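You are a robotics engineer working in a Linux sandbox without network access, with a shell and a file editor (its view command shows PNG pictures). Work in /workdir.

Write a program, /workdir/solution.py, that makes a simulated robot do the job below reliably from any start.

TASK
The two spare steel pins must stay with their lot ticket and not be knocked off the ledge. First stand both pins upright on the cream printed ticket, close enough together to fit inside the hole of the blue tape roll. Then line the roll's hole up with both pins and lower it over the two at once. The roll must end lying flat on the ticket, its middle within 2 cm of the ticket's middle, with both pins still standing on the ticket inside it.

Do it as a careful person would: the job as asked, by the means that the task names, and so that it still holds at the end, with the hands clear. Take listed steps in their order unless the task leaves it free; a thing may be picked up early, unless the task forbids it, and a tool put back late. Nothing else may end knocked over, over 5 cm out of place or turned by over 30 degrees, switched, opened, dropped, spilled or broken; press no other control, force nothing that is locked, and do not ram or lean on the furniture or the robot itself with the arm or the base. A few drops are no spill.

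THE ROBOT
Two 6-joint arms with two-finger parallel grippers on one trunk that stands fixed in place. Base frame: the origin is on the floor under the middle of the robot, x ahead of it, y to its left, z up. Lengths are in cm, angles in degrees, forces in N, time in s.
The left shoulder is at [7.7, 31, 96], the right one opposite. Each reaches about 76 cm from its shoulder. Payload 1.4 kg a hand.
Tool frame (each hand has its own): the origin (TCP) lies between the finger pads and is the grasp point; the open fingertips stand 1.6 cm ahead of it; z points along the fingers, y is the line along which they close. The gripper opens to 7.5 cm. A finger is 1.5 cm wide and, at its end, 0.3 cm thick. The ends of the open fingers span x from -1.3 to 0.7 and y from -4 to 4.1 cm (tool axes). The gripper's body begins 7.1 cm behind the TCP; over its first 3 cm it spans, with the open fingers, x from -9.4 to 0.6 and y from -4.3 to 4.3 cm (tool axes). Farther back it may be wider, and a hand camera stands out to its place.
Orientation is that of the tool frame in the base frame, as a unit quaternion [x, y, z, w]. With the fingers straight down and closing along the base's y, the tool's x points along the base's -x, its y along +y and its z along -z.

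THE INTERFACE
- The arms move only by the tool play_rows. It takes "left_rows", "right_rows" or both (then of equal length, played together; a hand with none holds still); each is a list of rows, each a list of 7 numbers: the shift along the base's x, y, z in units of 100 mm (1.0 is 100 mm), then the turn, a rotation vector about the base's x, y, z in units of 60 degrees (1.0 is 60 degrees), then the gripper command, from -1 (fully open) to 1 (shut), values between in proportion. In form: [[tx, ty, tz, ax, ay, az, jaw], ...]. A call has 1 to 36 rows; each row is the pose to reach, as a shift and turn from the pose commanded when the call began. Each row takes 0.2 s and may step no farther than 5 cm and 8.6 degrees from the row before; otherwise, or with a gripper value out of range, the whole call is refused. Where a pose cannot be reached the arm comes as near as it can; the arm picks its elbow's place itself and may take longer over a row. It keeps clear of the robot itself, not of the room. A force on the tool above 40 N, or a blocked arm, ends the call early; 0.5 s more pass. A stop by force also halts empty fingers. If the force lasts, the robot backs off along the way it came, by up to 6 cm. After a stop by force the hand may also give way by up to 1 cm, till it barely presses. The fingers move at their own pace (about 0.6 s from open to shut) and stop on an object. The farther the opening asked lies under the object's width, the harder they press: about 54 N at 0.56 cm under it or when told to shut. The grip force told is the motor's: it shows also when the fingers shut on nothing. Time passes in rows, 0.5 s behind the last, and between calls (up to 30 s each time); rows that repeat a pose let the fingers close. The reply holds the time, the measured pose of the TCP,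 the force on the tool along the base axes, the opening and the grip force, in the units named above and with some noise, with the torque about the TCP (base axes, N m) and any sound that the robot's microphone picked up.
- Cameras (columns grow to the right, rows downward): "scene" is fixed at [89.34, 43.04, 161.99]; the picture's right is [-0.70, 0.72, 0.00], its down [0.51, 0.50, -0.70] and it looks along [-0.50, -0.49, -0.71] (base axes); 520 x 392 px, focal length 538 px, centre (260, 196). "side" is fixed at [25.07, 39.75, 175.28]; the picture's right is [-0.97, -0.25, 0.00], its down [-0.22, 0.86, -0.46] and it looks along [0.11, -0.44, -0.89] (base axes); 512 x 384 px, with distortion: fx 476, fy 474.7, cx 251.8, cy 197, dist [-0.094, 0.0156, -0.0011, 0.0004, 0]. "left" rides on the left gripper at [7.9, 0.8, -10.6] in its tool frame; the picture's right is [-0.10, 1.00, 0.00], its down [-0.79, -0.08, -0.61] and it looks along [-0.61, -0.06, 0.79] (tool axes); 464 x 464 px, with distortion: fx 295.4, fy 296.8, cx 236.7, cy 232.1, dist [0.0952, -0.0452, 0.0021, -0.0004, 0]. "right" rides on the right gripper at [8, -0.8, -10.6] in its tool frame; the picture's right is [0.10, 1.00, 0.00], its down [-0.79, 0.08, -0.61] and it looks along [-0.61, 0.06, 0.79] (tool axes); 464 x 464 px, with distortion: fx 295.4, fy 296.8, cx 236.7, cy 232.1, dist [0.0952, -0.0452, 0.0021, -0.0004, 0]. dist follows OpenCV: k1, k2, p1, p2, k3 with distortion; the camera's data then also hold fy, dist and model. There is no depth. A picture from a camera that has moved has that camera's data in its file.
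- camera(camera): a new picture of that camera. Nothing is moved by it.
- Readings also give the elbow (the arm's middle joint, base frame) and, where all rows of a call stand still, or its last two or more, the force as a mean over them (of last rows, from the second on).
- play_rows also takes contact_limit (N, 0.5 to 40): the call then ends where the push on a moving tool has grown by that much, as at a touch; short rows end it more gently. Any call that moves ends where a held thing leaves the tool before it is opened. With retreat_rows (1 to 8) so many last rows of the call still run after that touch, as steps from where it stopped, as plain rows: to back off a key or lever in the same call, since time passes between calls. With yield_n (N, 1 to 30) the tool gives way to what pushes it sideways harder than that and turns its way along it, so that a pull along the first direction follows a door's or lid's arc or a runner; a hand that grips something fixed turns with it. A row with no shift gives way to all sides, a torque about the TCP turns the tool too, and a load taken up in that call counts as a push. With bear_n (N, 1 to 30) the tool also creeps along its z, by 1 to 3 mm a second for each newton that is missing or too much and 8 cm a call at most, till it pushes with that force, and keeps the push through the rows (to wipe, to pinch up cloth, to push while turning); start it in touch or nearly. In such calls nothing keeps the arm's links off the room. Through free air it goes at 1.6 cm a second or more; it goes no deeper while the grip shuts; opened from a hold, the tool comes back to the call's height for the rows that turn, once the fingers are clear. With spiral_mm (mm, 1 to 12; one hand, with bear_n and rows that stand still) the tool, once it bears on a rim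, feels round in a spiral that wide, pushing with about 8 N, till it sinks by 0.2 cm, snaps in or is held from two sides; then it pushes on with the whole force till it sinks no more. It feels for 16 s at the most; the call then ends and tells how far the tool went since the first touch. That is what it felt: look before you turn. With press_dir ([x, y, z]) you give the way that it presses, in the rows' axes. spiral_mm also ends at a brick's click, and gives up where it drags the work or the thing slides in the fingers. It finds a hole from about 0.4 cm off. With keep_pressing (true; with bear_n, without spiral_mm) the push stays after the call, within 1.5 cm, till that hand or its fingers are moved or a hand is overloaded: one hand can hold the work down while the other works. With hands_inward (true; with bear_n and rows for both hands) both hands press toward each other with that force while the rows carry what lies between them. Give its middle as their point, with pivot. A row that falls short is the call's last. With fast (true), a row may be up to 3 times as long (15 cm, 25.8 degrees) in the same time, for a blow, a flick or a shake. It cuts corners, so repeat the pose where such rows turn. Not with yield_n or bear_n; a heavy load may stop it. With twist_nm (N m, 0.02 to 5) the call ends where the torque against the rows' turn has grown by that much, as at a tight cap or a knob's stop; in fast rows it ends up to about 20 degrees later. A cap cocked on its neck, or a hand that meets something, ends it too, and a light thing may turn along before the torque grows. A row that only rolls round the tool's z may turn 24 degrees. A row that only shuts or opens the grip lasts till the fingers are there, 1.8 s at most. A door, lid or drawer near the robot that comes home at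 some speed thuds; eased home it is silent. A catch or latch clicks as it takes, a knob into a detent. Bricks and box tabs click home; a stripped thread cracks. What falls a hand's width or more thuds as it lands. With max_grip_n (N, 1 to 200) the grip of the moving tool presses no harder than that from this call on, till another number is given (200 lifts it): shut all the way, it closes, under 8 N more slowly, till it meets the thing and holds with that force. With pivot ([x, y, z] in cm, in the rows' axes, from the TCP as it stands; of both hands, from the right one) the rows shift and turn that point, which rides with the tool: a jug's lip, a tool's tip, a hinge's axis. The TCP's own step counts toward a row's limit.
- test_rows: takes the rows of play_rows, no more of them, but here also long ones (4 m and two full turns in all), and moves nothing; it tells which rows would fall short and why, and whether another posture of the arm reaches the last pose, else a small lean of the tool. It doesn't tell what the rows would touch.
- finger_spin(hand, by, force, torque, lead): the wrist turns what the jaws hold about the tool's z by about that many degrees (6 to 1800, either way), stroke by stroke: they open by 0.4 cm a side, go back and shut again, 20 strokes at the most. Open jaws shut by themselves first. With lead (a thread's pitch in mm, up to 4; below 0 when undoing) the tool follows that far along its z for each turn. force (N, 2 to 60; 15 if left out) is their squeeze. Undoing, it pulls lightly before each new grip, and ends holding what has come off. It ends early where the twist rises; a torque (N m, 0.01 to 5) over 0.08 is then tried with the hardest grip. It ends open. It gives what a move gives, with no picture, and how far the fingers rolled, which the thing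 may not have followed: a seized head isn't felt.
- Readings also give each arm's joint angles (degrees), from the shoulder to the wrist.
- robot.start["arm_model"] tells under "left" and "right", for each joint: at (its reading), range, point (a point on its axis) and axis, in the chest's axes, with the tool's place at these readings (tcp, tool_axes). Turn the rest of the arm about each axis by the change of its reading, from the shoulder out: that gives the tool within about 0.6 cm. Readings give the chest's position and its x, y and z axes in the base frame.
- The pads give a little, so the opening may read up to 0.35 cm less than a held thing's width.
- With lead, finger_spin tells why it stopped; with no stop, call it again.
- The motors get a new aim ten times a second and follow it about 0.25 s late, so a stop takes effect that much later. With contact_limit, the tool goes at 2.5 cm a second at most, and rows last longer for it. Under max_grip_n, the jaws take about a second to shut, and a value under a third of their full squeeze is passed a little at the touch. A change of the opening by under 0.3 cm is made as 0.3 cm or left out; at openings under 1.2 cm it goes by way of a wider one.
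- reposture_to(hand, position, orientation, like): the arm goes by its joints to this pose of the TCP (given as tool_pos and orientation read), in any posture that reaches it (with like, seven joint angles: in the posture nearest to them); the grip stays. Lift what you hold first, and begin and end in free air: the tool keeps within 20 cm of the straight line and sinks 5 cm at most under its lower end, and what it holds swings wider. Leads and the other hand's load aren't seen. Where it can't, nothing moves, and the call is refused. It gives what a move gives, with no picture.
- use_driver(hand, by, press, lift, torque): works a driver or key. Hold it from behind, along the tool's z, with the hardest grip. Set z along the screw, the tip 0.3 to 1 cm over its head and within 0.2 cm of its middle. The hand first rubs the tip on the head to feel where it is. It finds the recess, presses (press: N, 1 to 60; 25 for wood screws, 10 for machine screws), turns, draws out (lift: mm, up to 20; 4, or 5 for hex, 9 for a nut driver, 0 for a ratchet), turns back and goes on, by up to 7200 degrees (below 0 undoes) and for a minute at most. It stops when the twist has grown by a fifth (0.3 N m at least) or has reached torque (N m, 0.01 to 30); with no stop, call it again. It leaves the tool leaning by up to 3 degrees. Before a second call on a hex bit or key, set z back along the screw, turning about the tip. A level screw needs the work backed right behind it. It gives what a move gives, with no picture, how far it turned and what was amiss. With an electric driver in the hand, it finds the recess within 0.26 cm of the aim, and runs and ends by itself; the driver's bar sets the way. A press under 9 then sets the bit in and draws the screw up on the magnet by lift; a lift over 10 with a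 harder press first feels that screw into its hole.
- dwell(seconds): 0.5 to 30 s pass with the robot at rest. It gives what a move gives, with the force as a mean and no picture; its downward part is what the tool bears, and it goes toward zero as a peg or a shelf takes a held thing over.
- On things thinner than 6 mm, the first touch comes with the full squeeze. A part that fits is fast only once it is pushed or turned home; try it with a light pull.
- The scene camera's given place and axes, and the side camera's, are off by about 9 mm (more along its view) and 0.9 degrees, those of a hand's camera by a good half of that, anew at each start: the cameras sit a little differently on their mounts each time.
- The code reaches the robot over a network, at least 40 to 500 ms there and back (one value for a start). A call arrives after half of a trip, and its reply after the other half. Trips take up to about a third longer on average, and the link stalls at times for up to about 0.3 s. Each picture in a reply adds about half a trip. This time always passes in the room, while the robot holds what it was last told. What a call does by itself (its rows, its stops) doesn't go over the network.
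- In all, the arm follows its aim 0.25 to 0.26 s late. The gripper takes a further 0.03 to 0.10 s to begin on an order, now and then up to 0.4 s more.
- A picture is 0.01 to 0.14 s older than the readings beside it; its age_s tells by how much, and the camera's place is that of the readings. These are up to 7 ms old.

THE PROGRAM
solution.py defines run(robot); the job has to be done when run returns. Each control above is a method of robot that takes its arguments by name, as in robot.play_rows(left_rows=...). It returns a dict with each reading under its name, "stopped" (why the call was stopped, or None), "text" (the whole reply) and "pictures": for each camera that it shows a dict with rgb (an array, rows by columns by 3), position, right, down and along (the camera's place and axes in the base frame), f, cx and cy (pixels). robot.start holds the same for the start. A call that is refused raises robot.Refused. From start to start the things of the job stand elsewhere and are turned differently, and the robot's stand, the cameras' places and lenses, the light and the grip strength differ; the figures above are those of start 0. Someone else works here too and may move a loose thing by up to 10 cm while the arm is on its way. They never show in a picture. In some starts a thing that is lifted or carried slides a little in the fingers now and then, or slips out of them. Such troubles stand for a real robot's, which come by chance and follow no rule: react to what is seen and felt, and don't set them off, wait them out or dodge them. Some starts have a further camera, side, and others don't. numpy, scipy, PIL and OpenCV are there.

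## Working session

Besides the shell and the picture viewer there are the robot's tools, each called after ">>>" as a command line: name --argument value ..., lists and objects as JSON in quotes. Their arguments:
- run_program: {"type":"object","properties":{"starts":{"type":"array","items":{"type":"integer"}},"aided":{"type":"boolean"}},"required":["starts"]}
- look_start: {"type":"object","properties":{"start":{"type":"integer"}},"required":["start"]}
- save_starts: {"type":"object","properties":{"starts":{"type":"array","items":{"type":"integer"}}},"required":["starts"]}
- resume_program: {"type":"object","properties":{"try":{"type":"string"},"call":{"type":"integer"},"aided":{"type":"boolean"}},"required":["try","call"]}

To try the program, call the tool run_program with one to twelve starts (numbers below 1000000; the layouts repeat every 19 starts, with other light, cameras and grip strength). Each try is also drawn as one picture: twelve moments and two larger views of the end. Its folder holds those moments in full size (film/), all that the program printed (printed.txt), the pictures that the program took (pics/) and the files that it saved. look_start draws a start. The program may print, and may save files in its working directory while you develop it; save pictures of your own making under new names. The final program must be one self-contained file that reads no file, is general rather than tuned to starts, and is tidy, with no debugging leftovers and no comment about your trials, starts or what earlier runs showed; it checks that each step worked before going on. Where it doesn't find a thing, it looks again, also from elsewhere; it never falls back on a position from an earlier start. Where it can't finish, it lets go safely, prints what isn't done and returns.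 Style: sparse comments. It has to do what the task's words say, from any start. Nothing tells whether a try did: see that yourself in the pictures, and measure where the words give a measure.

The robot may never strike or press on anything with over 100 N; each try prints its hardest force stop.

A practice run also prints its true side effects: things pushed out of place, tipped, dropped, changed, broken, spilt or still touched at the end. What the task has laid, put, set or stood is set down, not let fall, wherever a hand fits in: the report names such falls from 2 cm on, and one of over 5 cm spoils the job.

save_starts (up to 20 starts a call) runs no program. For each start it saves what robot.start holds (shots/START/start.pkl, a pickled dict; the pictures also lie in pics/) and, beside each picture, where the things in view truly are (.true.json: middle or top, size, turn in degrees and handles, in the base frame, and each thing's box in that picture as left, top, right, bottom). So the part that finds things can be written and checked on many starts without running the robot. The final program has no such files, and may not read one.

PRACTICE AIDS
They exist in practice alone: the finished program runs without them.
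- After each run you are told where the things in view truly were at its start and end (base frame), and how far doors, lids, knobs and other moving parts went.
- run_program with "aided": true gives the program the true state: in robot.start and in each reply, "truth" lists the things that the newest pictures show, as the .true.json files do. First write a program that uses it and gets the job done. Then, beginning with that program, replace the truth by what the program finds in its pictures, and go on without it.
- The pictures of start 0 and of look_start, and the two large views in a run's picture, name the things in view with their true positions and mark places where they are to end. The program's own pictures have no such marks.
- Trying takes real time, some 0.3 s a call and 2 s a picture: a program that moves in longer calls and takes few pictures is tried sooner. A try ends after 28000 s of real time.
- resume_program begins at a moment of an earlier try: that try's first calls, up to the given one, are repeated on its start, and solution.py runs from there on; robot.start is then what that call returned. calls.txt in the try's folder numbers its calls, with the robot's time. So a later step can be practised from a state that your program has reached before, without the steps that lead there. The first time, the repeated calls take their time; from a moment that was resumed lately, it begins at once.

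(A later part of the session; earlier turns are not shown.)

View /workdir/view/a.png

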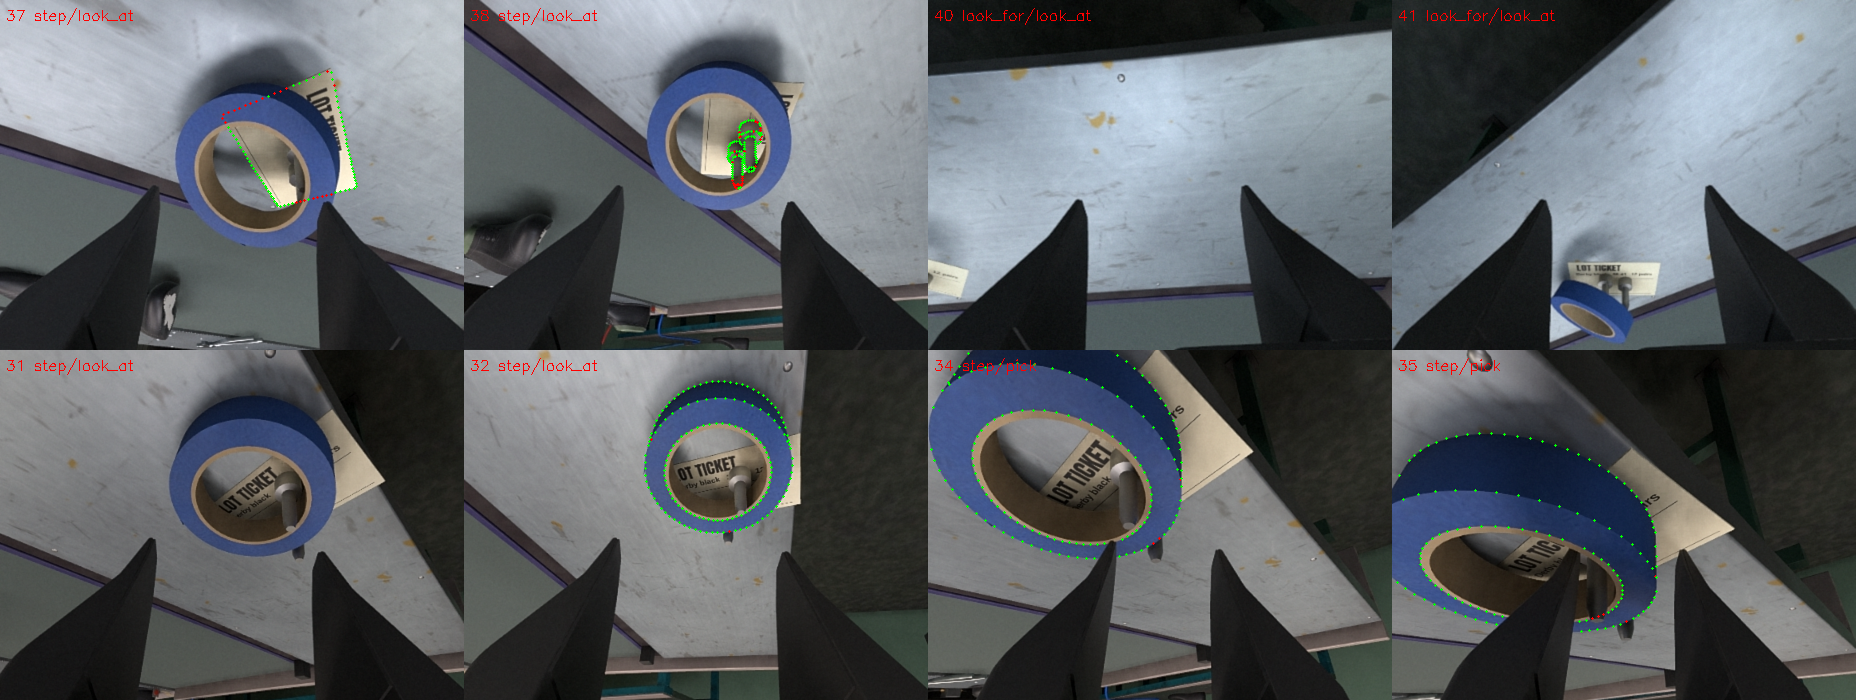

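```bash
cd /workdir && ls && wc -l src/*.py && cat dev/build.sh && cat src/a_head.py src/b_pic.py
```

```text
dev
pics
runs
shots
solution.py
src
src_v1
src_v2
start0
view
  173 src/a_head.py
  232 src/b_pic.py
  202 src/c_cam.py
  154 src/d_arm.py
  602 src/e_job.py
 1363 total
#!/bin/bash
cd /workdir
if [ "$1" = final ]; then cat src/*.py | grep -v '# DEV$' > solution.py
else cat src/*.py dev/devwrap.py $1 > solution.py; fi
python -c "import ast;ast.parse(open('solution.py').read())" && wc -l solution.py
"""Stand two pins on their lot ticket, then lower the tape roll over both.

Lengths are in cm and angles in radians. Heights count from the top of the ledge.
"""
from collections import namedtuple
from copy import copy

import cv2
import numpy as np
from numpy.linalg import norm
from scipy.linalg import block_diag
from scipy.ndimage import maximum_filter
from scipy.spatial.transform import Rotation

UP = np.array([0., 0., 1.])
DEG = np.pi / 180

HEAD_R, HEAD_H, NECK_H = .973, 1.2, 1.31
SHANK_R, SHOULDER_H, TIP_R, PIN_H = .477, 3.96, .287, 4.49
ROLL_R, CORE_R, HOLE_R, ROLL_H = 5.6, 4.1, 3.8, 2.5
TICKET_HALF = np.array([6., 3.75])
WORK_HEIGHT = 75.5  # first guess only: each camera measures the ledge's height

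# What lies to the right of an outline, compared with its left: (brightness, warmth).
BRIGHT, DARK, WARM, COLD, ANY = (1, 0), (-1, 0), (0, 1), (0, -1), (0, 0)


def rotation(vector):
    return cv2.Rodrigues(np.array(vector, float))[0]


def rotvec(matrix):
    return Rotation.from_matrix(matrix).as_rotvec()


def unit(v):
    return v / np.maximum(norm(v, axis=-1, keepdims=True), 1e-9)


def heading(angle):
    return np.array([np.cos(angle), np.sin(angle)])


def bearing(v):
    return np.arctan2(v[1], v[0])


def grid(*axes):
    return np.stack(np.meshgrid(*axes, indexing='ij'), -1)


def circle(radius, height, angles):
    return np.c_[radius * np.cos(angles), radius * np.sin(angles), np.full(len(angles), height)]


# An outline is an array of rows: point (3), tangent (3), contrast (2).

def line(a, b, count, contrast):
    a, b = np.array(a, float), np.array(b, float)
    share = (np.arange(count) + .5)[:, None] / count
    return np.c_[a + share * (b - a), np.tile([*unit(b - a), *contrast], (count, 1))]


def arc(radius, height, first, last, count, contrast):
    angles = (first + (last - first) * (np.arange(count) + .5) / count) * DEG
    return np.c_[circle(radius, height, angles), circle(1, 0, angles + np.pi / 2),
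                 np.tile(contrast, (count, 1))]


def flanks(low, high, count, contrast, eye):
    """Silhouette of a cone between two (radius, height) rings, seen from (radius, height)."""
    slope = (high[0] - low[0]) / (high[1] - low[1])
    c = np.clip((low[0] + slope * (eye[1] - low[1])) / eye[0], -.9, .9)
    s = np.sqrt(1 - c * c)
    a, b = (np.array([r * c, r * s, h]) for r, h in (low, high))
    return np.r_[line(a, b, count, contrast), line(b * [1, -1, 1], a * [1, -1, 1], count, contrast)]


def facing(base, axis, eye):
    """Axes of a round thing with x toward the eye, and the eye's (radius, height) in them."""
    height = (eye - base) @ axis
    out = eye - base - height * axis
    return np.array([unit(out), np.cross(axis, unit(out)), axis]), (norm(out) + 1e-6, height)


def moved(outline, axes, shift):
    return np.c_[outline[:, :3] @ axes + shift, outline[:, 3:6] @ axes, outline[:, 6:]]


def seen_from(outline, eye, axes):
    return moved(outline, axes.T, -axes @ eye)


def lying_pose(place):
    """Foot and axis of a fallen pin, which rests on the rims of its head and of its shank."""
    slope = np.arctan2(HEAD_R - SHANK_R, SHOULDER_H - HEAD_H)
    axis = np.r_[np.cos(slope) * heading(place[2]), -np.sin(slope)]
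    return np.r_[place[:2], HEAD_R * np.cos(slope)] - HEAD_H * axis, axis


def pin_outline(base, axis, eye):
    axes, view = facing(base, axis, eye)
    return moved(np.r_[
        arc(HEAD_R, 0, -80, 80, 12, BRIGHT),
        flanks((HEAD_R, 0), (HEAD_R, HEAD_H), 5, BRIGHT, view),
        arc(HEAD_R, HEAD_H, -80, 80, 12, DARK),
        arc(HEAD_R, HEAD_H, 95, 135, 3, ANY),
        arc(HEAD_R, HEAD_H, -135, -95, 3, ANY),
        arc(SHANK_R, NECK_H, -70, 70, 6, BRIGHT),
        flanks((SHANK_R, NECK_H + .1), (SHANK_R, SHOULDER_H), 12, BRIGHT, view),
        flanks((SHANK_R, SHOULDER_H), (TIP_R, PIN_H), 2, BRIGHT, view),
        arc(TIP_R, PIN_H, -60, 60, 4, DARK),
        arc(TIP_R, PIN_H, 120, 240, 4, ANY)], axes, base)


def pin_silhouette(base, axis, eye):
    """A pin seen from any side, without its inner edges."""
    axes, view = facing(base, axis, eye)
    rims = np.r_[arc(HEAD_R, 0, -80, 80, 14, ANY), arc(HEAD_R, HEAD_H, 95, 140, 5, ANY),
                 arc(HEAD_R, HEAD_H, -140, -95, 5, ANY), arc(TIP_R, PIN_H, 110, 250, 4, ANY)]
    rims[:, [0, 3]] *= np.where(view[1] < rims[:, 2:3], -1, 1)
    return moved(np.r_[rims, flanks((HEAD_R, 0), (HEAD_R, HEAD_H), 6, ANY, view),
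                       flanks((SHANK_R, 2.1), (SHANK_R, SHOULDER_H), 10, ANY, view),
                       flanks((SHANK_R, SHOULDER_H), (TIP_R, PIN_H), 3, ANY, view)], axes, base)


def roll_outline(base, axis, eye):
    axes, view = facing(base, axis, eye)
    side = np.arccos(min(ROLL_R / view[0], .95)) / DEG
    return moved(np.r_[
        arc(ROLL_R, 0, 3 - side, side - 3, 30, BRIGHT),
        arc(ROLL_R, ROLL_H, side + 3, 357 - side, 40, WARM),
        arc(ROLL_R, ROLL_H, 5 - side, side - 5, 20, DARK),
        arc(CORE_R, ROLL_H, 0, 360, 60, COLD),
        flanks((ROLL_R, .1), (ROLL_R, ROLL_H - .1), 4, BRIGHT, view)], axes, base)


def ticket_outline(middle, turn):
    corners = np.c_[TICKET_HALF * [[1, -1], [1, 1], [-1, 1], [-1, -1]], np.zeros(4)]
    sides = [line(corners[i - 1], corners[i], 18 if i % 2 else 28, COLD) for i in range(4)]
    return moved(np.vstack(sides), rotation(turn * UP).T, middle)


def finger_outline(width):
    """Both fingers as the hand camera sees them, in the tool frame."""
    corners = np.array([(.5, 2.07, -4.3), (.5, .75, -1.15), (.5, .267, 1.55), (.5, .024, 1.55),
                        (-.61, .024, 1.67), (-2.06, .024, 0), (-3.43, .024, -2.2)])
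    corners[:, 1] += width / 2
    one = np.vstack([line(a, b, count, BRIGHT)
                     for a, b, count in zip(corners, corners[1:], (8, 12, 3, 3, 8, 8))])
    return np.r_[one, one * [1, -1, 1, -1, 1, -1, 1, 1]]


def finger_solids(width):
    """Convex pieces of the fingers, in the tool frame."""
    tip = [(.5, .25, 1.55), (-.7, .25, 1.55)]
    waist = [(.5, .65, -1.4), (-3.4, .6, -1.4)]
    root = [(.5, 2.4, -5.8), (-9, 2.4, -5.8)]
    return [(np.r_[part, part * [1, 0, 1]] + [0, width / 2, 0]) * [1, side, 1]
            for part in (np.array(tip + waist), np.array(waist + root)) for side in (1, -1)]


def round_solids(kind, base, axis, eye):
    """Convex pieces of a pin or of the roll."""
    angles = np.linspace(0, 2 * np.pi, 19)
    if kind == 'roll':
        parts = [np.vstack([circle(r, h, angles[i:i + 2]) for r in (HOLE_R, ROLL_R) for h in (0, ROLL_H)])
                 for i in range(18)]
    else:
        parts = [np.r_[circle(r, 0, angles), circle(r, h, angles)]
                 for r, h in ((HEAD_R, HEAD_H), (SHANK_R, PIN_H))]
    axes = facing(base, axis, eye)[0]
    return [part @ axes + base for part in parts]


class Picture:
    """A camera picture; points are given in the camera's own axes."""

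    def __init__(self, shot):
        self.rgb = rgb = cv2.GaussianBlur(shot['rgb'].astype(np.float32), (0, 0), .7)
        warmth = (rgb[..., 0] - rgb[..., 2]) / (rgb[..., 0] + rgb[..., 2] + 20)
        self.image = np.dstack([rgb.mean(2), warmth])
        self.lit = np.log(.3 * np.percentile(self.image[..., 0], 90) + 15)
        self.hidden = np.zeros(rgb.shape[:2], np.uint8)
        self.size = np.array(rgb.shape[1::-1])
        self.lasts = {}  # DEV
        self.focal = np.array([shot['f'], shot.get('fy', shot['f'])])
        self.centre = np.array([shot['cx'], shot['cy']])
        self.lens = np.zeros(5) if shot.get('dist') is None else shot['dist']

    def without_print(self):
        """The picture with thin dark marks wiped out, and creaminess in place of warmth."""
        rgb = cv2.morphologyEx(self.rgb, cv2.MORPH_CLOSE, np.ones((11, 11), np.uint8))
        yellow, blue, light = rgb[..., :2].mean(2), rgb[..., 2], rgb.mean(2)
        plain = copy(self)
        clipped = .002 * np.maximum(light - 205, 0)  # overexposed cream loses its hue
        plain.image = np.dstack([light, 2 * (yellow - blue) / (yellow + blue + 20) + .3 * np.log(light + 15) + clipped])
        return plain

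    def pixels(self, points):
        depth = np.maximum(points[..., 2], .5)
        x, y = points[..., 0] / depth, points[..., 1] / depth
        r2 = np.minimum(x * x + y * y, 1.6)
        k1, k2, p1, p2, k3 = self.lens
        k = 1 + r2 * (k1 + r2 * (k2 + r2 * k3))
        return np.stack([x * k + 2 * p1 * x * y + p2 * (r2 + 2 * x * x),
                         y * k + p1 * (r2 + 2 * y * y) + 2 * p2 * x * y], -1) * self.focal + self.centre

    def sample(self, pixels):
        flat = pixels.reshape(len(pixels), -1, 2).astype(np.float32)
        values = cv2.remap(self.image, flat, None, cv2.INTER_LINEAR, borderMode=cv2.BORDER_REPLICATE)
        return values.reshape(pixels.shape)

    def shows(self, pixels):
        cell = np.clip(np.round(pixels), 0, self.size - 1).astype(int)
        inside = ((pixels > 2) & (pixels < self.size - 3)).all(-1)
        return inside & (self.hidden[cell[..., 1], cell[..., 0]] == 0)

    def hide(self, solids):
        for solid in solids:
            hull = cv2.convexHull(np.clip(self.pixels(solid), -5000, 5000).round().astype(np.int32))
            cv2.fillConvexPoly(self.hidden, hull, 1)
            cv2.polylines(self.hidden, [hull], True, 1, 4)

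    def across(self, points, tangents):
        pixels = self.pixels(points)
        return pixels, unit(self.pixels(points + .01 * tangents) - pixels)[..., ::-1] * [-1, 1]

    def edges(self, pixels, normals, contrast, reach):
        """Offset of the likeliest edge along each normal, and a weight for it."""
        steps = np.arange(-reach - 1.5, reach + 1.6, .5)
        spots = pixels[:, None] + steps[:, None] * normals[:, None]
        along = normals[:, None, ::-1] * [1, -1]
        profile = sum(self.sample(spots + k * along) for k in (-1, 0, 1)) / 3
        change = profile[:, 4:] - profile[:, :-4]
        change[..., 0] /= profile[..., 0].mean(1, keepdims=True) + 15
        change[..., 1] *= 3
        gain = (change * contrast[:, None]).sum(-1)
        gain = np.where(contrast[:, 1:] == 0, np.maximum(gain, .6 * norm(change * [1, .5], axis=-1)), gain)
        before, here, after, steps = gain[:, :-2], gain[:, 1:-1], gain[:, 2:], steps[3:-3]
        peaks = np.where((here >= before) & (here > after), np.maximum(here, 0), 0)
        best = np.arange(len(gain)), np.argmax(peaks * np.exp(-(steps / reach) ** 2), 1)
        bend = np.minimum(before[best] - 2 * here[best] + after[best], -1e-6)
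        offsets = steps[best[1]] + .25 * np.clip((before[best] - after[best]) / bend, -1, 1)
        return offsets, np.clip((peaks[best] - .025) / .06, 0, 1)

    def best_shift(self, outline, shifts):
        """The shift of an outline that gives it the most contrast, and that contrast."""
        pixels, normals = self.across(outline[:, :3] + shifts[:, None], outline[:, 3:6])

        def change(step):
            right, left = self.sample(pixels + step), self.sample(pixels - step)
            return (right - left) * [1, 3] / np.dstack([(right + left)[..., 0] / 2 + 15, np.ones(step.shape[:2])])

        if outline[:, 6:].any():
            gain = np.clip((change(2 * normals) * outline[:, 6:]).sum(-1), -.3, .3)
        else:
            sharp = norm(change(1.5 * normals) - .3 * change(5 * normals), axis=-1)
            gain = np.tanh((sharp - norm(change(1.5 * normals[..., ::-1] * [1, -1]), axis=-1)) / .06)
        gain = (gain * self.shows(pixels)).mean(1)
        return shifts[np.argmax(gain)], gain.max()

    def fit(self, model, prior, spread, reaches, start=None):
        """Fit the outline model(x) to the edges.

        Returns x, its covariance, the share of the outline in view and how well that part fits.
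        """
        x = np.array(prior if start is None else start, float)
        belief = np.linalg.inv(spread)
        flow = np.stack([self.pixels(model(x + d)[:, :3]) for d in 1e-4 * np.eye(len(x))], -1)
        flow = (flow - self.pixels(model(x)[:, :3])[..., None]) / 1e-4
        for reach in reaches:
            outline = model(x)
            pixels, normals = self.across(outline[:, :3], outline[:, 3:6])
            seen = self.shows(pixels)
            offsets, weights = self.edges(pixels, normals, outline[:, 6:], reach)
            slopes = (flow * normals[..., None]).sum(1)
            misses = offsets
            for share in (1, .6, .4, .3):
                robust = weights * seen / (1 + (misses / (share * reach)) ** 2) ** 2
                covariance = np.linalg.inv(slopes.T @ (slopes * robust[:, None]) + belief)
                step = covariance @ (slopes.T @ (robust * offsets) + belief @ (prior - x))
                misses = offsets - slopes @ step
            x = x + step
        self.last = self.lasts[x.tobytes()] = (pixels, normals, offsets, weights, misses, seen)  # DEV
        return x, covariance, seen.mean(), (weights * seen * (abs(misses) < 1)).sum() / max(seen.sum(), 1)


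CELL = .3


class TopView:
    """Coarse search for things in a picture that is laid out on the ledge's plane."""

    def __init__(self, picture, eye, axes, within):
        self.picture, self.eye, self.axes, self.within = picture, eye, axes, within
        low = np.maximum(eye[:2] - within, [20, -65])
        high = np.maximum(np.minimum(eye[:2] + within, [80, 65]), low + 15)
        self.cells = grid(np.arange(low[0], high[0], CELL), np.arange(low[1], high[1], CELL))

    def read(self, points, picture=None):
        pixels = self.picture.pixels((points - self.eye) @ self.axes.T)
        values = (picture or self.picture).sample(pixels)
        seen = self.picture.shows(pixels) & (norm(points - self.eye, axis=-1) < self.within)
        return np.log(values[..., 0] + 15), values[..., 1], seen.astype(np.float32)

    def level(self, height, picture=None):
        return self.read(np.dstack([self.cells, np.full(self.cells.shape[:2], height)]), picture)

    def peaks(self, score, least, count, apart):
        found = np.argwhere((score > least) & (score == maximum_filter(score, int(apart / CELL) | 1)))
        return sorted(map(tuple, found), key=lambda cell: -score[cell])[:count]

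    def ledge(self):
        """Normal of the ledge's long edges, and their distances along it."""
        light, _, seen = self.level(0)
        rise = (np.clip(light[4:] - light[:-4], -.5, .5) * seen[4:] * seen[:-4]).ravel()
        options = []
        for angle in np.arange(-20, 20.1, .5) * DEG:
            bins = np.clip(self.cells[2:-2] @ heading(angle) / CELL, 0, 399).astype(int).ravel()
            profile = np.bincount(bins, rise, 400)
            near = np.argmax(profile[:200])
            far = near + 50 + np.argmin(profile[near + 50:near + 150])
            options.append((profile[near] - profile[far], angle, near * CELL, far * CELL))
        _, angle, near, far = max(options)
        return heading(angle), near, far

    def rolls(self):
        _, warmth, seen = self.level(ROLL_H)
        blue = np.clip((-warmth - .17) / .08, 0, 1) * seen
        radius = norm(grid(*[np.arange(-20, 21) * CELL] * 2), axis=-1)
        shares = []
        for zone in ((radius > CORE_R) & (radius < ROLL_R), radius < HOLE_R):
            kernel = (zone / zone.sum()).astype(np.float32)
            cover, view = (cv2.filter2D(m, -1, kernel, borderType=cv2.BORDER_CONSTANT) for m in (blue, seen))
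            shares.append(cover / (view + .2))
        score = shares[0] - shares[1]
        return [(score[cell], np.r_[self.cells[cell], 0]) for cell in self.peaks(score, .3, 2, 8)]

    def tickets(self):
        light, warmth, seen = self.level(0)
        seen = cv2.erode(seen * (warmth > -.25), np.ones((5, 5), np.uint8))
        usable = seen * cv2.erode((light > self.picture.lit).astype(np.float32), np.ones((5, 5), np.uint8))
        cream = self.level(0, self.picture.without_print())[1]
        slope = np.stack(np.gradient(cv2.GaussianBlur(cream, (0, 0), 1.6)), -1)
        span = grid(*[np.arange(-25, 26) * CELL] * 2)
        turns = np.arange(0, 180, 6) * DEG
        scores = []
        for turn in turns:
            total = view = 0
            for k in (0, 1):
                normal, along = heading(turn + k * np.pi / 2), heading(turn + (1 - k) * np.pi / 2)
                gain = np.tanh(slope @ normal / .018) * usable
                sides = np.maximum(1 - abs(abs(span @ normal) - TICKET_HALF[k]) / CELL, 0)
                sides = (sides * (abs(span @ along) < TICKET_HALF[1 - k])).astype(np.float32)
                sides /= 2 * sides.sum()
                total += cv2.filter2D(gain, -1, -np.sign(span @ normal) * sides, borderType=cv2.BORDER_CONSTANT)
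                view += cv2.filter2D(seen, -1, sides, borderType=cv2.BORDER_CONSTANT)
            scores.append(total / (view + .3))
        score, turn = np.max(scores, 0), turns[np.argmax(scores, 0)]
        return [(score[cell], np.r_[self.cells[cell], turn[cell]]) for cell in self.peaks(score, .2, 3, 6)]

    def pins(self):
        """A pin shows a dark head side with a light top, and a shank that stands out on both sides."""
        out = unit(self.eye[:2] - self.cells)
        across = out[..., ::-1] * [-1, 1]

        def light(a, b, height):
            spots = np.dstack([self.cells + a * out + b * across, np.full(out.shape[:2], height)])
            return self.read(spots)[0]

        side = [light(.97 * np.cos(a), .97 * np.sin(a), .55) for a in (-.6, 0, .6)]
        side = .5 * (np.mean(side, 0) + np.max(side, 0))
        around = np.sort([light(1.6 * np.cos(a), 1.6 * np.sin(a), .2) for a in (-1.5, -.75, 0, .75, 1.5)], 0)
        top = np.mean([light(.73 * np.cos(a), .73 * np.sin(a), 1.28) for a in (-1.2, -.4, .4, 1.2)], 0)
        shank = []
        for height in (2.2, 2.9, 3.6):
            left, right = (light(0, b, height) - light(.2, 0, height) for b in (1.05, -1.05))
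            shank.append(np.maximum(np.minimum(left, right), -.5 * np.maximum(left, right)))
        shank = np.mean(shank, 0)
        cues = [np.maximum(around[0] - side, .5 * np.minimum(around[3] - side, shank)), around[3] - side,
                top - side, shank + .08]
        score = np.prod(np.tanh(np.maximum(cues, 0) / .5), 0) ** .25
        score *= self.level(1.5)[2] * (around[3] > self.picture.lit)
        self.score = score  # DEV
        return [(score[cell], np.r_[self.cells[cell], 0]) for cell in self.peaks(score, .15, 8, 2.5)]

    def fallen_pins(self):
        """Places and turns at which a lying pin fits one of the small dark patches."""
        light, _, seen = self.level(.7)
        light = cv2.erode(light, np.ones((3, 3), np.uint8))
        ground = cv2.morphologyEx(light, cv2.MORPH_CLOSE, np.ones((13, 13), np.uint8))
        usable = (ground > self.picture.lit) * cv2.erode(seen, np.ones((5, 5), np.uint8))
        dark = cv2.GaussianBlur(np.minimum(ground - light, .6) * usable, (0, 0), 3)
        shifts = grid(*[np.arange(-1.6, 1.7, .16)] * 2, [0]).reshape(-1, 3) @ self.axes.T
        found = []
        for cell in self.peaks(dark, .1, 6, 4):
            options = []
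            for turn in np.arange(0, 360, 9) * DEG:
                place = np.r_[self.cells[cell] - .4 * heading(turn), turn]
                outline = seen_from(pin_silhouette(*lying_pose(place), self.eye), self.eye, self.axes)
                shift, gain = self.picture.best_shift(outline[::2], shifts)
                options.append((gain, place + shift @ self.axes))
            found += sorted(options, key=lambda option: -option[0])[:3]
        return [(gain, place) for gain, place in found if gain > .35]
```

```bash
cd /workdir && cat src/c_cam.py
```

```text
class Thing:
    """A pin, the roll or the ticket on the ledge; place is x, y and turn."""

    def __init__(self, kind, place, lying=False):
        self.kind, self.place, self.lying = kind, np.array(place, float), lying
        self.in_view = False

    @property
    def xy(self):
        return self.place[:2]

    def pose(self, place=None):
        """Middle of its foot, and its axis."""
        place = self.place if place is None else place
        return lying_pose(place) if self.lying else (np.r_[place[:2], 0], UP)

    def outline(self, place, eye):
        if self.kind == 'ticket':
            return ticket_outline(np.r_[place[:2], 0], place[2])
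        return round_outline(self, *self.pose(place), eye)

    def gap(self, points):
        """Distance of points from the thing."""
        spots = points[..., :2] - self.xy
        radius = norm(spots, axis=-1)
        if self.kind == 'roll':
            prisms = [(np.maximum(radius - ROLL_R, HOLE_R - radius), ROLL_H)]
        elif self.lying:
            along = np.clip(spots @ heading(self.place[2]), -.6, 2.6)[..., None] * heading(self.place[2])
            prisms = [(norm(spots - along, axis=-1) - HEAD_R, 2 * HEAD_R)]
        else:
            prisms = [(radius - SHANK_R, PIN_H), (radius - HEAD_R, NECK_H)]
        return np.min([np.hypot(np.maximum(beside, 0), np.maximum(points[..., 2] - height, 0))
                       for beside, height in prisms], 0)


def round_outline(thing, base, axis, eye):
    outline = roll_outline if thing.kind == 'roll' else pin_silhouette if thing.lying else pin_outline
    return outline(base, axis, eye)


COUNT = {'ticket': 1, 'roll': 1, 'pin': 2}
# Share of an outline that must be in view: where the thing is expected, and elsewhere.
LEAST_SEEN = {'pin': (.35, .6), 'roll': (.15, .35), 'ticket': (.15, .5)}


class Held:
    """What the fingers hold: its foot and axis in the tool frame."""

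    def __init__(self, thing, base, axis):
        self.kind, self.lying, self.base, self.axis = thing.kind, thing.lying, base, axis


def in_tool_frame(arm_position, arm_axes, shot):
    axes = Rotation.from_matrix([shot['right'], shot['down'], shot['along']]).as_matrix()
    return (shot['position'] - arm_position) @ arm_axes, axes @ arm_axes


class HandCamera:
    """Sees things relative to the fingers, and learns how far the arm's readings are off.

    Its state is the ledge's height in the arm's readings and the hand's unread lean about x and y.
    """

    LOOSEST = np.array([1.2, 3 * DEG, 3 * DEG]) ** 2

    def __init__(self, position, frame, shot):
        self.told = self.mount = in_tool_frame(position, frame, shot)
        self.mount_quality = 0
        self.state = np.array([WORK_HEIGHT, 0, 0])
        self.spread = np.diag(self.LOOSEST)
        self.position, self.frame = position, frame

    def take(self, shot, width):
        eye, axes = in_tool_frame(np.zeros(3), np.eye(3), shot)
        frame = axes.T @ self.told[1]
        position = eye - frame @ self.told[0]
        way = norm(position - self.position) + 15 * norm(rotvec(frame @ self.frame.T))
        drift = np.array([.04 + .025 * way, *[(.15 + .1 * way) * DEG] * 2]) ** 2
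        self.spread = self.spread + np.diag(np.clip(self.LOOSEST - np.diag(self.spread), 0, drift))
        self.position, self.frame = position, frame
        self.picture = Picture(shot)
        if width > 4 and self.mount_quality < .85:
            self.find_mount(width)
        eye, axes = self.mount
        self.picture.hide([(solid - eye) @ axes.T for solid in finger_solids(width)])
        self.picture.hidden[int(.7 * self.picture.size[1]):] = 1
        self.plain = self.picture.without_print()

    def find_mount(self, width):
        eye, axes = self.told
        fingers = finger_outline(width)

        def model(x):
            return seen_from(fingers, eye + x[:3], axes @ rotation(x[3:]))

        sideways = np.arange(-1.3, 1.31, .1)
        shifts = grid(sideways, sideways, np.arange(-2.4, 2.5, .3)).reshape(-1, 3)
        shift = self.picture.best_shift(model(np.zeros(6)), shifts)[0]
        x, _, _, quality = self.picture.fit(model, np.zeros(6), np.diag(np.repeat([.6, .006], 3) ** 2),
                                            (4, 3, 2, 2), np.r_[-shift @ axes, 0, 0, 0])
        if quality > max(self.mount_quality, .4):
            self.mount, self.mount_quality = (eye + x[:3], axes @ rotation(x[3:])), quality

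    def tool(self, state=None):
        """True place and axes of the tool when the picture was taken."""
        state = self.state if state is None else state
        return self.position - state[0] * UP, rotation([*state[1:3], 0]) @ self.frame

    def view(self, state=None):
        position, frame = self.tool(state)
        return position + frame @ self.mount[0], self.mount[1] @ frame.T

    def measure_held(self, held):
        """Follow a held thing as it slides between the pads, then blank it out."""
        eye, axes = self.mount

        def pose(x):
            turn = rotation(x[3:])
            return turn @ held.base + x[:3], turn @ held.axis

        def model(x):
            return seen_from(round_outline(held, *pose(x), eye), eye, axes)

        slides = np.arange(-1.5, 1.51, .15)
        slides = grid(slides, [-.15, 0, .15], slides).reshape(-1, 3)
        shift = self.picture.best_shift(model(np.zeros(6))[::2], slides @ axes.T)[0] @ axes
        spread = np.diag(np.array([.4, .15, .4, .03, .1, .03]) ** 2)
        fits = [self.picture.fit(model, np.zeros(6), spread, (8, 6, 4, 3, 2, 2), np.r_[start, 0, 0, 0])
                for start in (np.zeros(3), shift)]
        x, _, _, quality = max(fits, key=lambda fit: fit[3])
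        self.picture.last = self.picture.lasts[x.tobytes()]  # DEV
        if quality > .45:
            held.base, held.axis = pose(x)
        self.picture.hide([(solid - eye) @ axes.T for solid in round_solids(held.kind, held.base, held.axis, eye)])
        return quality

    def try_thing(self, thing, slack):
        """Fit a thing near its supposed place, together with the camera's state."""
        def model(x):
            eye, axes = self.view(x[:3])
            return seen_from(thing.outline(x[3:], eye), eye, axes)

        picture = self.plain if thing.kind == 'ticket' else self.picture
        prior = np.r_[self.state, thing.place]
        if picture.shows(picture.pixels(model(prior)[:, :3])).mean() < .1:
            return None
        starts, reaches = [prior], (12, 9, 6, 4, 3, 2, 2)
        if thing.kind == 'pin':
            shifts = grid(*[np.arange(-1, 1.01, .1)] * 2, [0]).reshape(-1, 3)
            axes = self.view()[1]
            starts.append(prior + np.r_[0, 0, 0, picture.best_shift(model(prior), shifts @ axes.T)[0] @ axes])
            reaches = (5, 4, 3, 2, 2)
        least_seen = LEAST_SEEN[thing.kind][slack > 1] + .25 * thing.lying
        fits = []
        for trust, least_quality in ((self.spread, .7), (np.diag(self.LOOSEST), .8)):
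            if thing.kind == 'ticket' and slack > 1:
                least_quality = .85
            spread = block_diag(trust, np.diag(np.array([1, 1, .08]) * slack) ** 2)
            x, covariance, seen, quality = max((picture.fit(model, prior, spread, reaches, start) for start in starts),
                                               key=lambda fit: fit[3])
            change = x[:3] - self.state
            self.trace.append((thing.kind, slack, x, seen, quality, change @ np.linalg.solve(trust, change), picture.lasts[x.tobytes()]))  # DEV
            if seen > least_seen and quality > least_quality and change @ np.linalg.solve(trust, change) < 25:
                fits.append((quality * seen ** .2, x, covariance, thing))
            if not .4 < quality < least_quality + .1 or seen < .6:
                break
        return max(fits, key=lambda fit: fit[0], default=None)

    def find(self, expected, fallen=False):
        """Things in the last picture, searched for everywhere and where they are expected."""
        self.trace = []  # DEV
        found, offset = [], np.zeros(3)
        eye = self.view()[0]
        within = np.clip(2.3 * eye[2], 22, 38)
        expected = [thing for thing in expected if norm(thing.pose()[0] - eye) < within]
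        searches = [('roll', TopView.rolls), ('ticket', TopView.tickets), ('pin', TopView.pins)]
        for kind, search in searches + [('pin', TopView.fallen_pins)] * fallen:
            lying = search is TopView.fallen_pins
            top = TopView(self.picture, *self.view(), min(within, 28) if lying else within)
            tracked = [Thing(kind, t.place + offset, lying) for t in expected if (t.kind, t.lying) == (kind, lying)]
            seeds = [Thing(kind, place, lying) for _, place in search(top)] + tracked
            for _ in range(COUNT[kind]):
                fits = [fit for fit in (self.try_thing(seed, .6 if seed in tracked else 3) for seed in seeds) if fit]
                seeds = [fit[3] for fit in fits if fit[3] not in tracked] + tracked
                if not fits:
                    break
                _, x, covariance, _ = max(fits, key=lambda fit: fit[0])
                self.state, self.spread = x[:3], covariance[:3, :3]
                thing = Thing(kind, x[3:], lying)
                found.append((thing, self.state, covariance[3:, :3] @ np.linalg.inv(self.spread)))
                for known in expected:
                    if kind == known.kind == 'ticket':
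                        offset = np.r_[thing.xy - known.xy, 0]
                if kind != 'ticket':
                    eye, axes = self.view()
                    self.picture.hide([(s - eye) @ axes.T for s in round_solids(kind, *thing.pose(), eye)])
        for thing, state, coupling in found:
            thing.place += coupling @ (self.state - state)
        return [thing for thing, _, _ in found]
```

```bash
cd /workdir && cat src/d_arm.py
```

```text
STRAINED = 8.5


class Setback(Exception):
    """A step didn't work out; the job goes on from what is then seen."""


def tool_frame(yaw, tilt):
    """Fingers down, leaning outward by tilt; they close across the heading yaw."""
    return rotation(yaw * UP) @ rotation([0, -tilt, 0]) @ np.diag([-1., 1, -1])


def attitude(frame):
    """The yaw and tilt of a tool frame."""
    yaw = bearing([frame[1, 1], -frame[0, 1]])
    return yaw, np.arcsin(frame[:2, 2] @ heading(yaw))


class Arm:
    """Moves the tool to true poses over the ledge."""

    FRICTION_LAG = np.array([.19, .70, .5, .4, .25, .32]) * DEG
    LEVER = 20  # cm that count as much as one radian

    def __init__(self, robot, side):
        self.robot, self.side = robot, side
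        model = robot.start['arm_model'][side]
        chest, origin = np.transpose(robot.start['chest axes']), np.array(robot.start['chest position'])
        self.joints = norm(model['axis'], axis=1) > .5
        self.zero = np.radians(model['at'])[self.joints]
        self.limits = np.radians(model['range'])[self.joints] + [2 * DEG, -2 * DEG]
        self.pivots = np.array(model['point'])[self.joints] @ chest.T + origin
        self.axes = unit(np.array(model['axis'])[self.joints] @ chest.T)
        self.zero_pose = (chest @ model['tcp'] + origin,
                          Rotation.from_matrix(chest @ np.transpose(model['tool_axes'])).as_matrix())
        self.foot = self.pivots[0, :2]
        self.read(robot.start)
        self.command = self.position, self.frame
        self.friction = np.zeros(6)
        self.jaw = -1.
        self.held = None
        self.parked = False
        self.camera = HandCamera(self.position, self.frame, robot.start['pictures'][side])
        self.camera.take(robot.start['pictures'][side], self.width)

    def read(self, reply):
        self.position = np.array(reply[self.side + '_tool_pos'])
        self.frame = Rotation.from_quat(reply[self.side + '_orientation']).as_matrix()
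        self.angles = np.radians(reply[self.side + '_joint angles'])[self.joints]
        self.width = reply[self.side + '_width']

    def pose(self):
        height, *lean = self.camera.state
        return self.position - height * UP, rotation([*lean, 0]) @ self.frame

    def as_read(self, position, frame):
        height, *lean = self.camera.state
        return position + height * UP, rotation([*lean, 0]).T @ frame

    def forward(self, angles):
        turn, shift, pivots, axes = np.eye(3), np.zeros(3), [], []
        for pivot, axis, angle in zip(self.pivots, self.axes, angles - self.zero):
            pivots.append(turn @ pivot + shift)
            axes.append(turn @ axis)
            turn = turn @ rotation(axis * angle)
            shift = pivots[-1] - turn @ pivot
        position = turn @ self.zero_pose[0] + shift
        jacobian = np.c_[np.cross(axes, position - pivots), self.LEVER * np.array(axes)].T
        return position, turn @ self.zero_pose[1], jacobian

    def inverse(self, position, frame, angles):
        for _ in range(30):
            here, turned, jacobian = self.forward(angles)
            miss = np.r_[position - here, self.LEVER * rotvec(frame @ turned.T)]
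            if norm(miss) < .003:
                break
            step = jacobian.T @ np.linalg.solve(jacobian @ jacobian.T + .3 * np.eye(6), miss)
            angles = np.clip(angles + step * min(1, .4 / abs(step).max()), *self.limits.T)
        return angles, norm(miss), jacobian

    def strain(self, position, frame):
        """0 for an easy pose, over STRAINED where the arm is too stretched to be steered well."""
        camera = position + frame @ self.camera.mount[0]
        if norm(position[:2] - self.foot) > 68 or camera[0] < 18 or abs(camera[1]) > 48:
            return np.inf
        _, miss, jacobian = self.inverse(*self.as_read(position, frame), self.angles)
        return np.inf if miss > .05 else max(5.5 - np.linalg.svd(jacobian, compute_uv=False)[-1], 0) ** 2

    def play(self, rows, **options):
        reply = self.robot.play_rows(**{self.side + '_rows': rows}, **options)
        self.read(reply)
        if reply['stopped'] or 'out of reach' in reply['text']:
            self.command = self.position, self.frame
            raise Setback(reply['stopped'] or 'a pose was out of reach')

    def move(self, position, frame, speed, breakaway=.25 * DEG):
        """A straight move whose command leads each joint by what its friction holds back."""
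        position, frame = self.as_read(position, frame)
        shift, turn = position - self.position, rotvec(frame @ self.frame.T)
        count = int(np.clip(np.ceil(max(7.5 * norm(shift) / speed, norm(turn) / (4 * DEG))), 2, 35))
        if not self.held:  # leaning and rolling apart keeps the wrist on a straight way
            turn = rotvec(Rotation.align_vectors(frame[:, 2], self.frame[:, 2])[0].as_matrix())
        roll = rotvec((rotation(turn) @ self.frame).T @ frame)
        angles, _, jacobian = self.inverse(self.position, self.frame, self.angles)
        sag = np.r_[self.command[0] - self.position, self.LEVER * rotvec(self.command[1] @ self.frame.T)]
        sag -= jacobian @ (self.FRICTION_LAG * self.friction)
        rows = []
        for share in np.arange(1, count + 1) / count:
            share = share * share * (3 - 2 * share)
            place, turned = self.position + share * shift, rotation(share * turn) @ self.frame @ rotation(share * roll)
            before = angles
            angles, _, jacobian = self.inverse(place, turned, before)
            step = angles - before
            self.friction += (np.sign(step) - self.friction) * (1 - np.exp(-abs(step) / breakaway))
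            lead = sag * np.exp(-share * norm(shift) / 15) + jacobian @ (self.FRICTION_LAG * self.friction)
            place, turned = place + lead[:3], rotation(lead[3:] / self.LEVER) @ turned
            rows.append([*((place - self.command[0]) / 10).tolist(),
                         *(rotvec(turned @ self.command[1].T) / (60 * DEG)).tolist(), self.jaw])
        self.command, self.parked = (place, turned), False
        self.play(rows + rows[-1:])
        if norm(self.position - position) > 2.5:
            raise Setback('the arm fell short of its aim')

    def settle(self, position, frame, within=.12, tries=4):
        for _ in range(tries):
            if norm(self.pose()[0] - position) > within:
                self.move(position, frame, 4, breakaway=1.5 * DEG)

    def rise(self, height):
        position, frame = self.pose()
        if position[2] < height - .5:
            self.move(np.r_[position[:2], height], frame, 5)

    def grip(self, opening):
        jaw = float(np.clip(1 - opening / 3.75, -1, 1))
        if jaw != self.jaw:
            self.jaw = jaw
            self.play([[0, 0, 0, 0, 0, 0, jaw]] * 2, max_grip_n=32)

    def park(self):
        if not self.parked:
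            self.rise(10)
            self.move(np.array([30, np.copysign(38, self.foot[1]), 21]), tool_frame(0, .2), 20)
            self.parked = True

    def look(self, expected, fallen):
        shot = self.robot.camera(camera=self.side)['pictures'][self.side]
        self.camera.take(shot, self.width)
        self.position, self.frame = self.camera.position, self.camera.frame
        if self.held:
            self.camera.measure_held(self.held)
        return self.camera.find(expected, fallen and not self.held)
```

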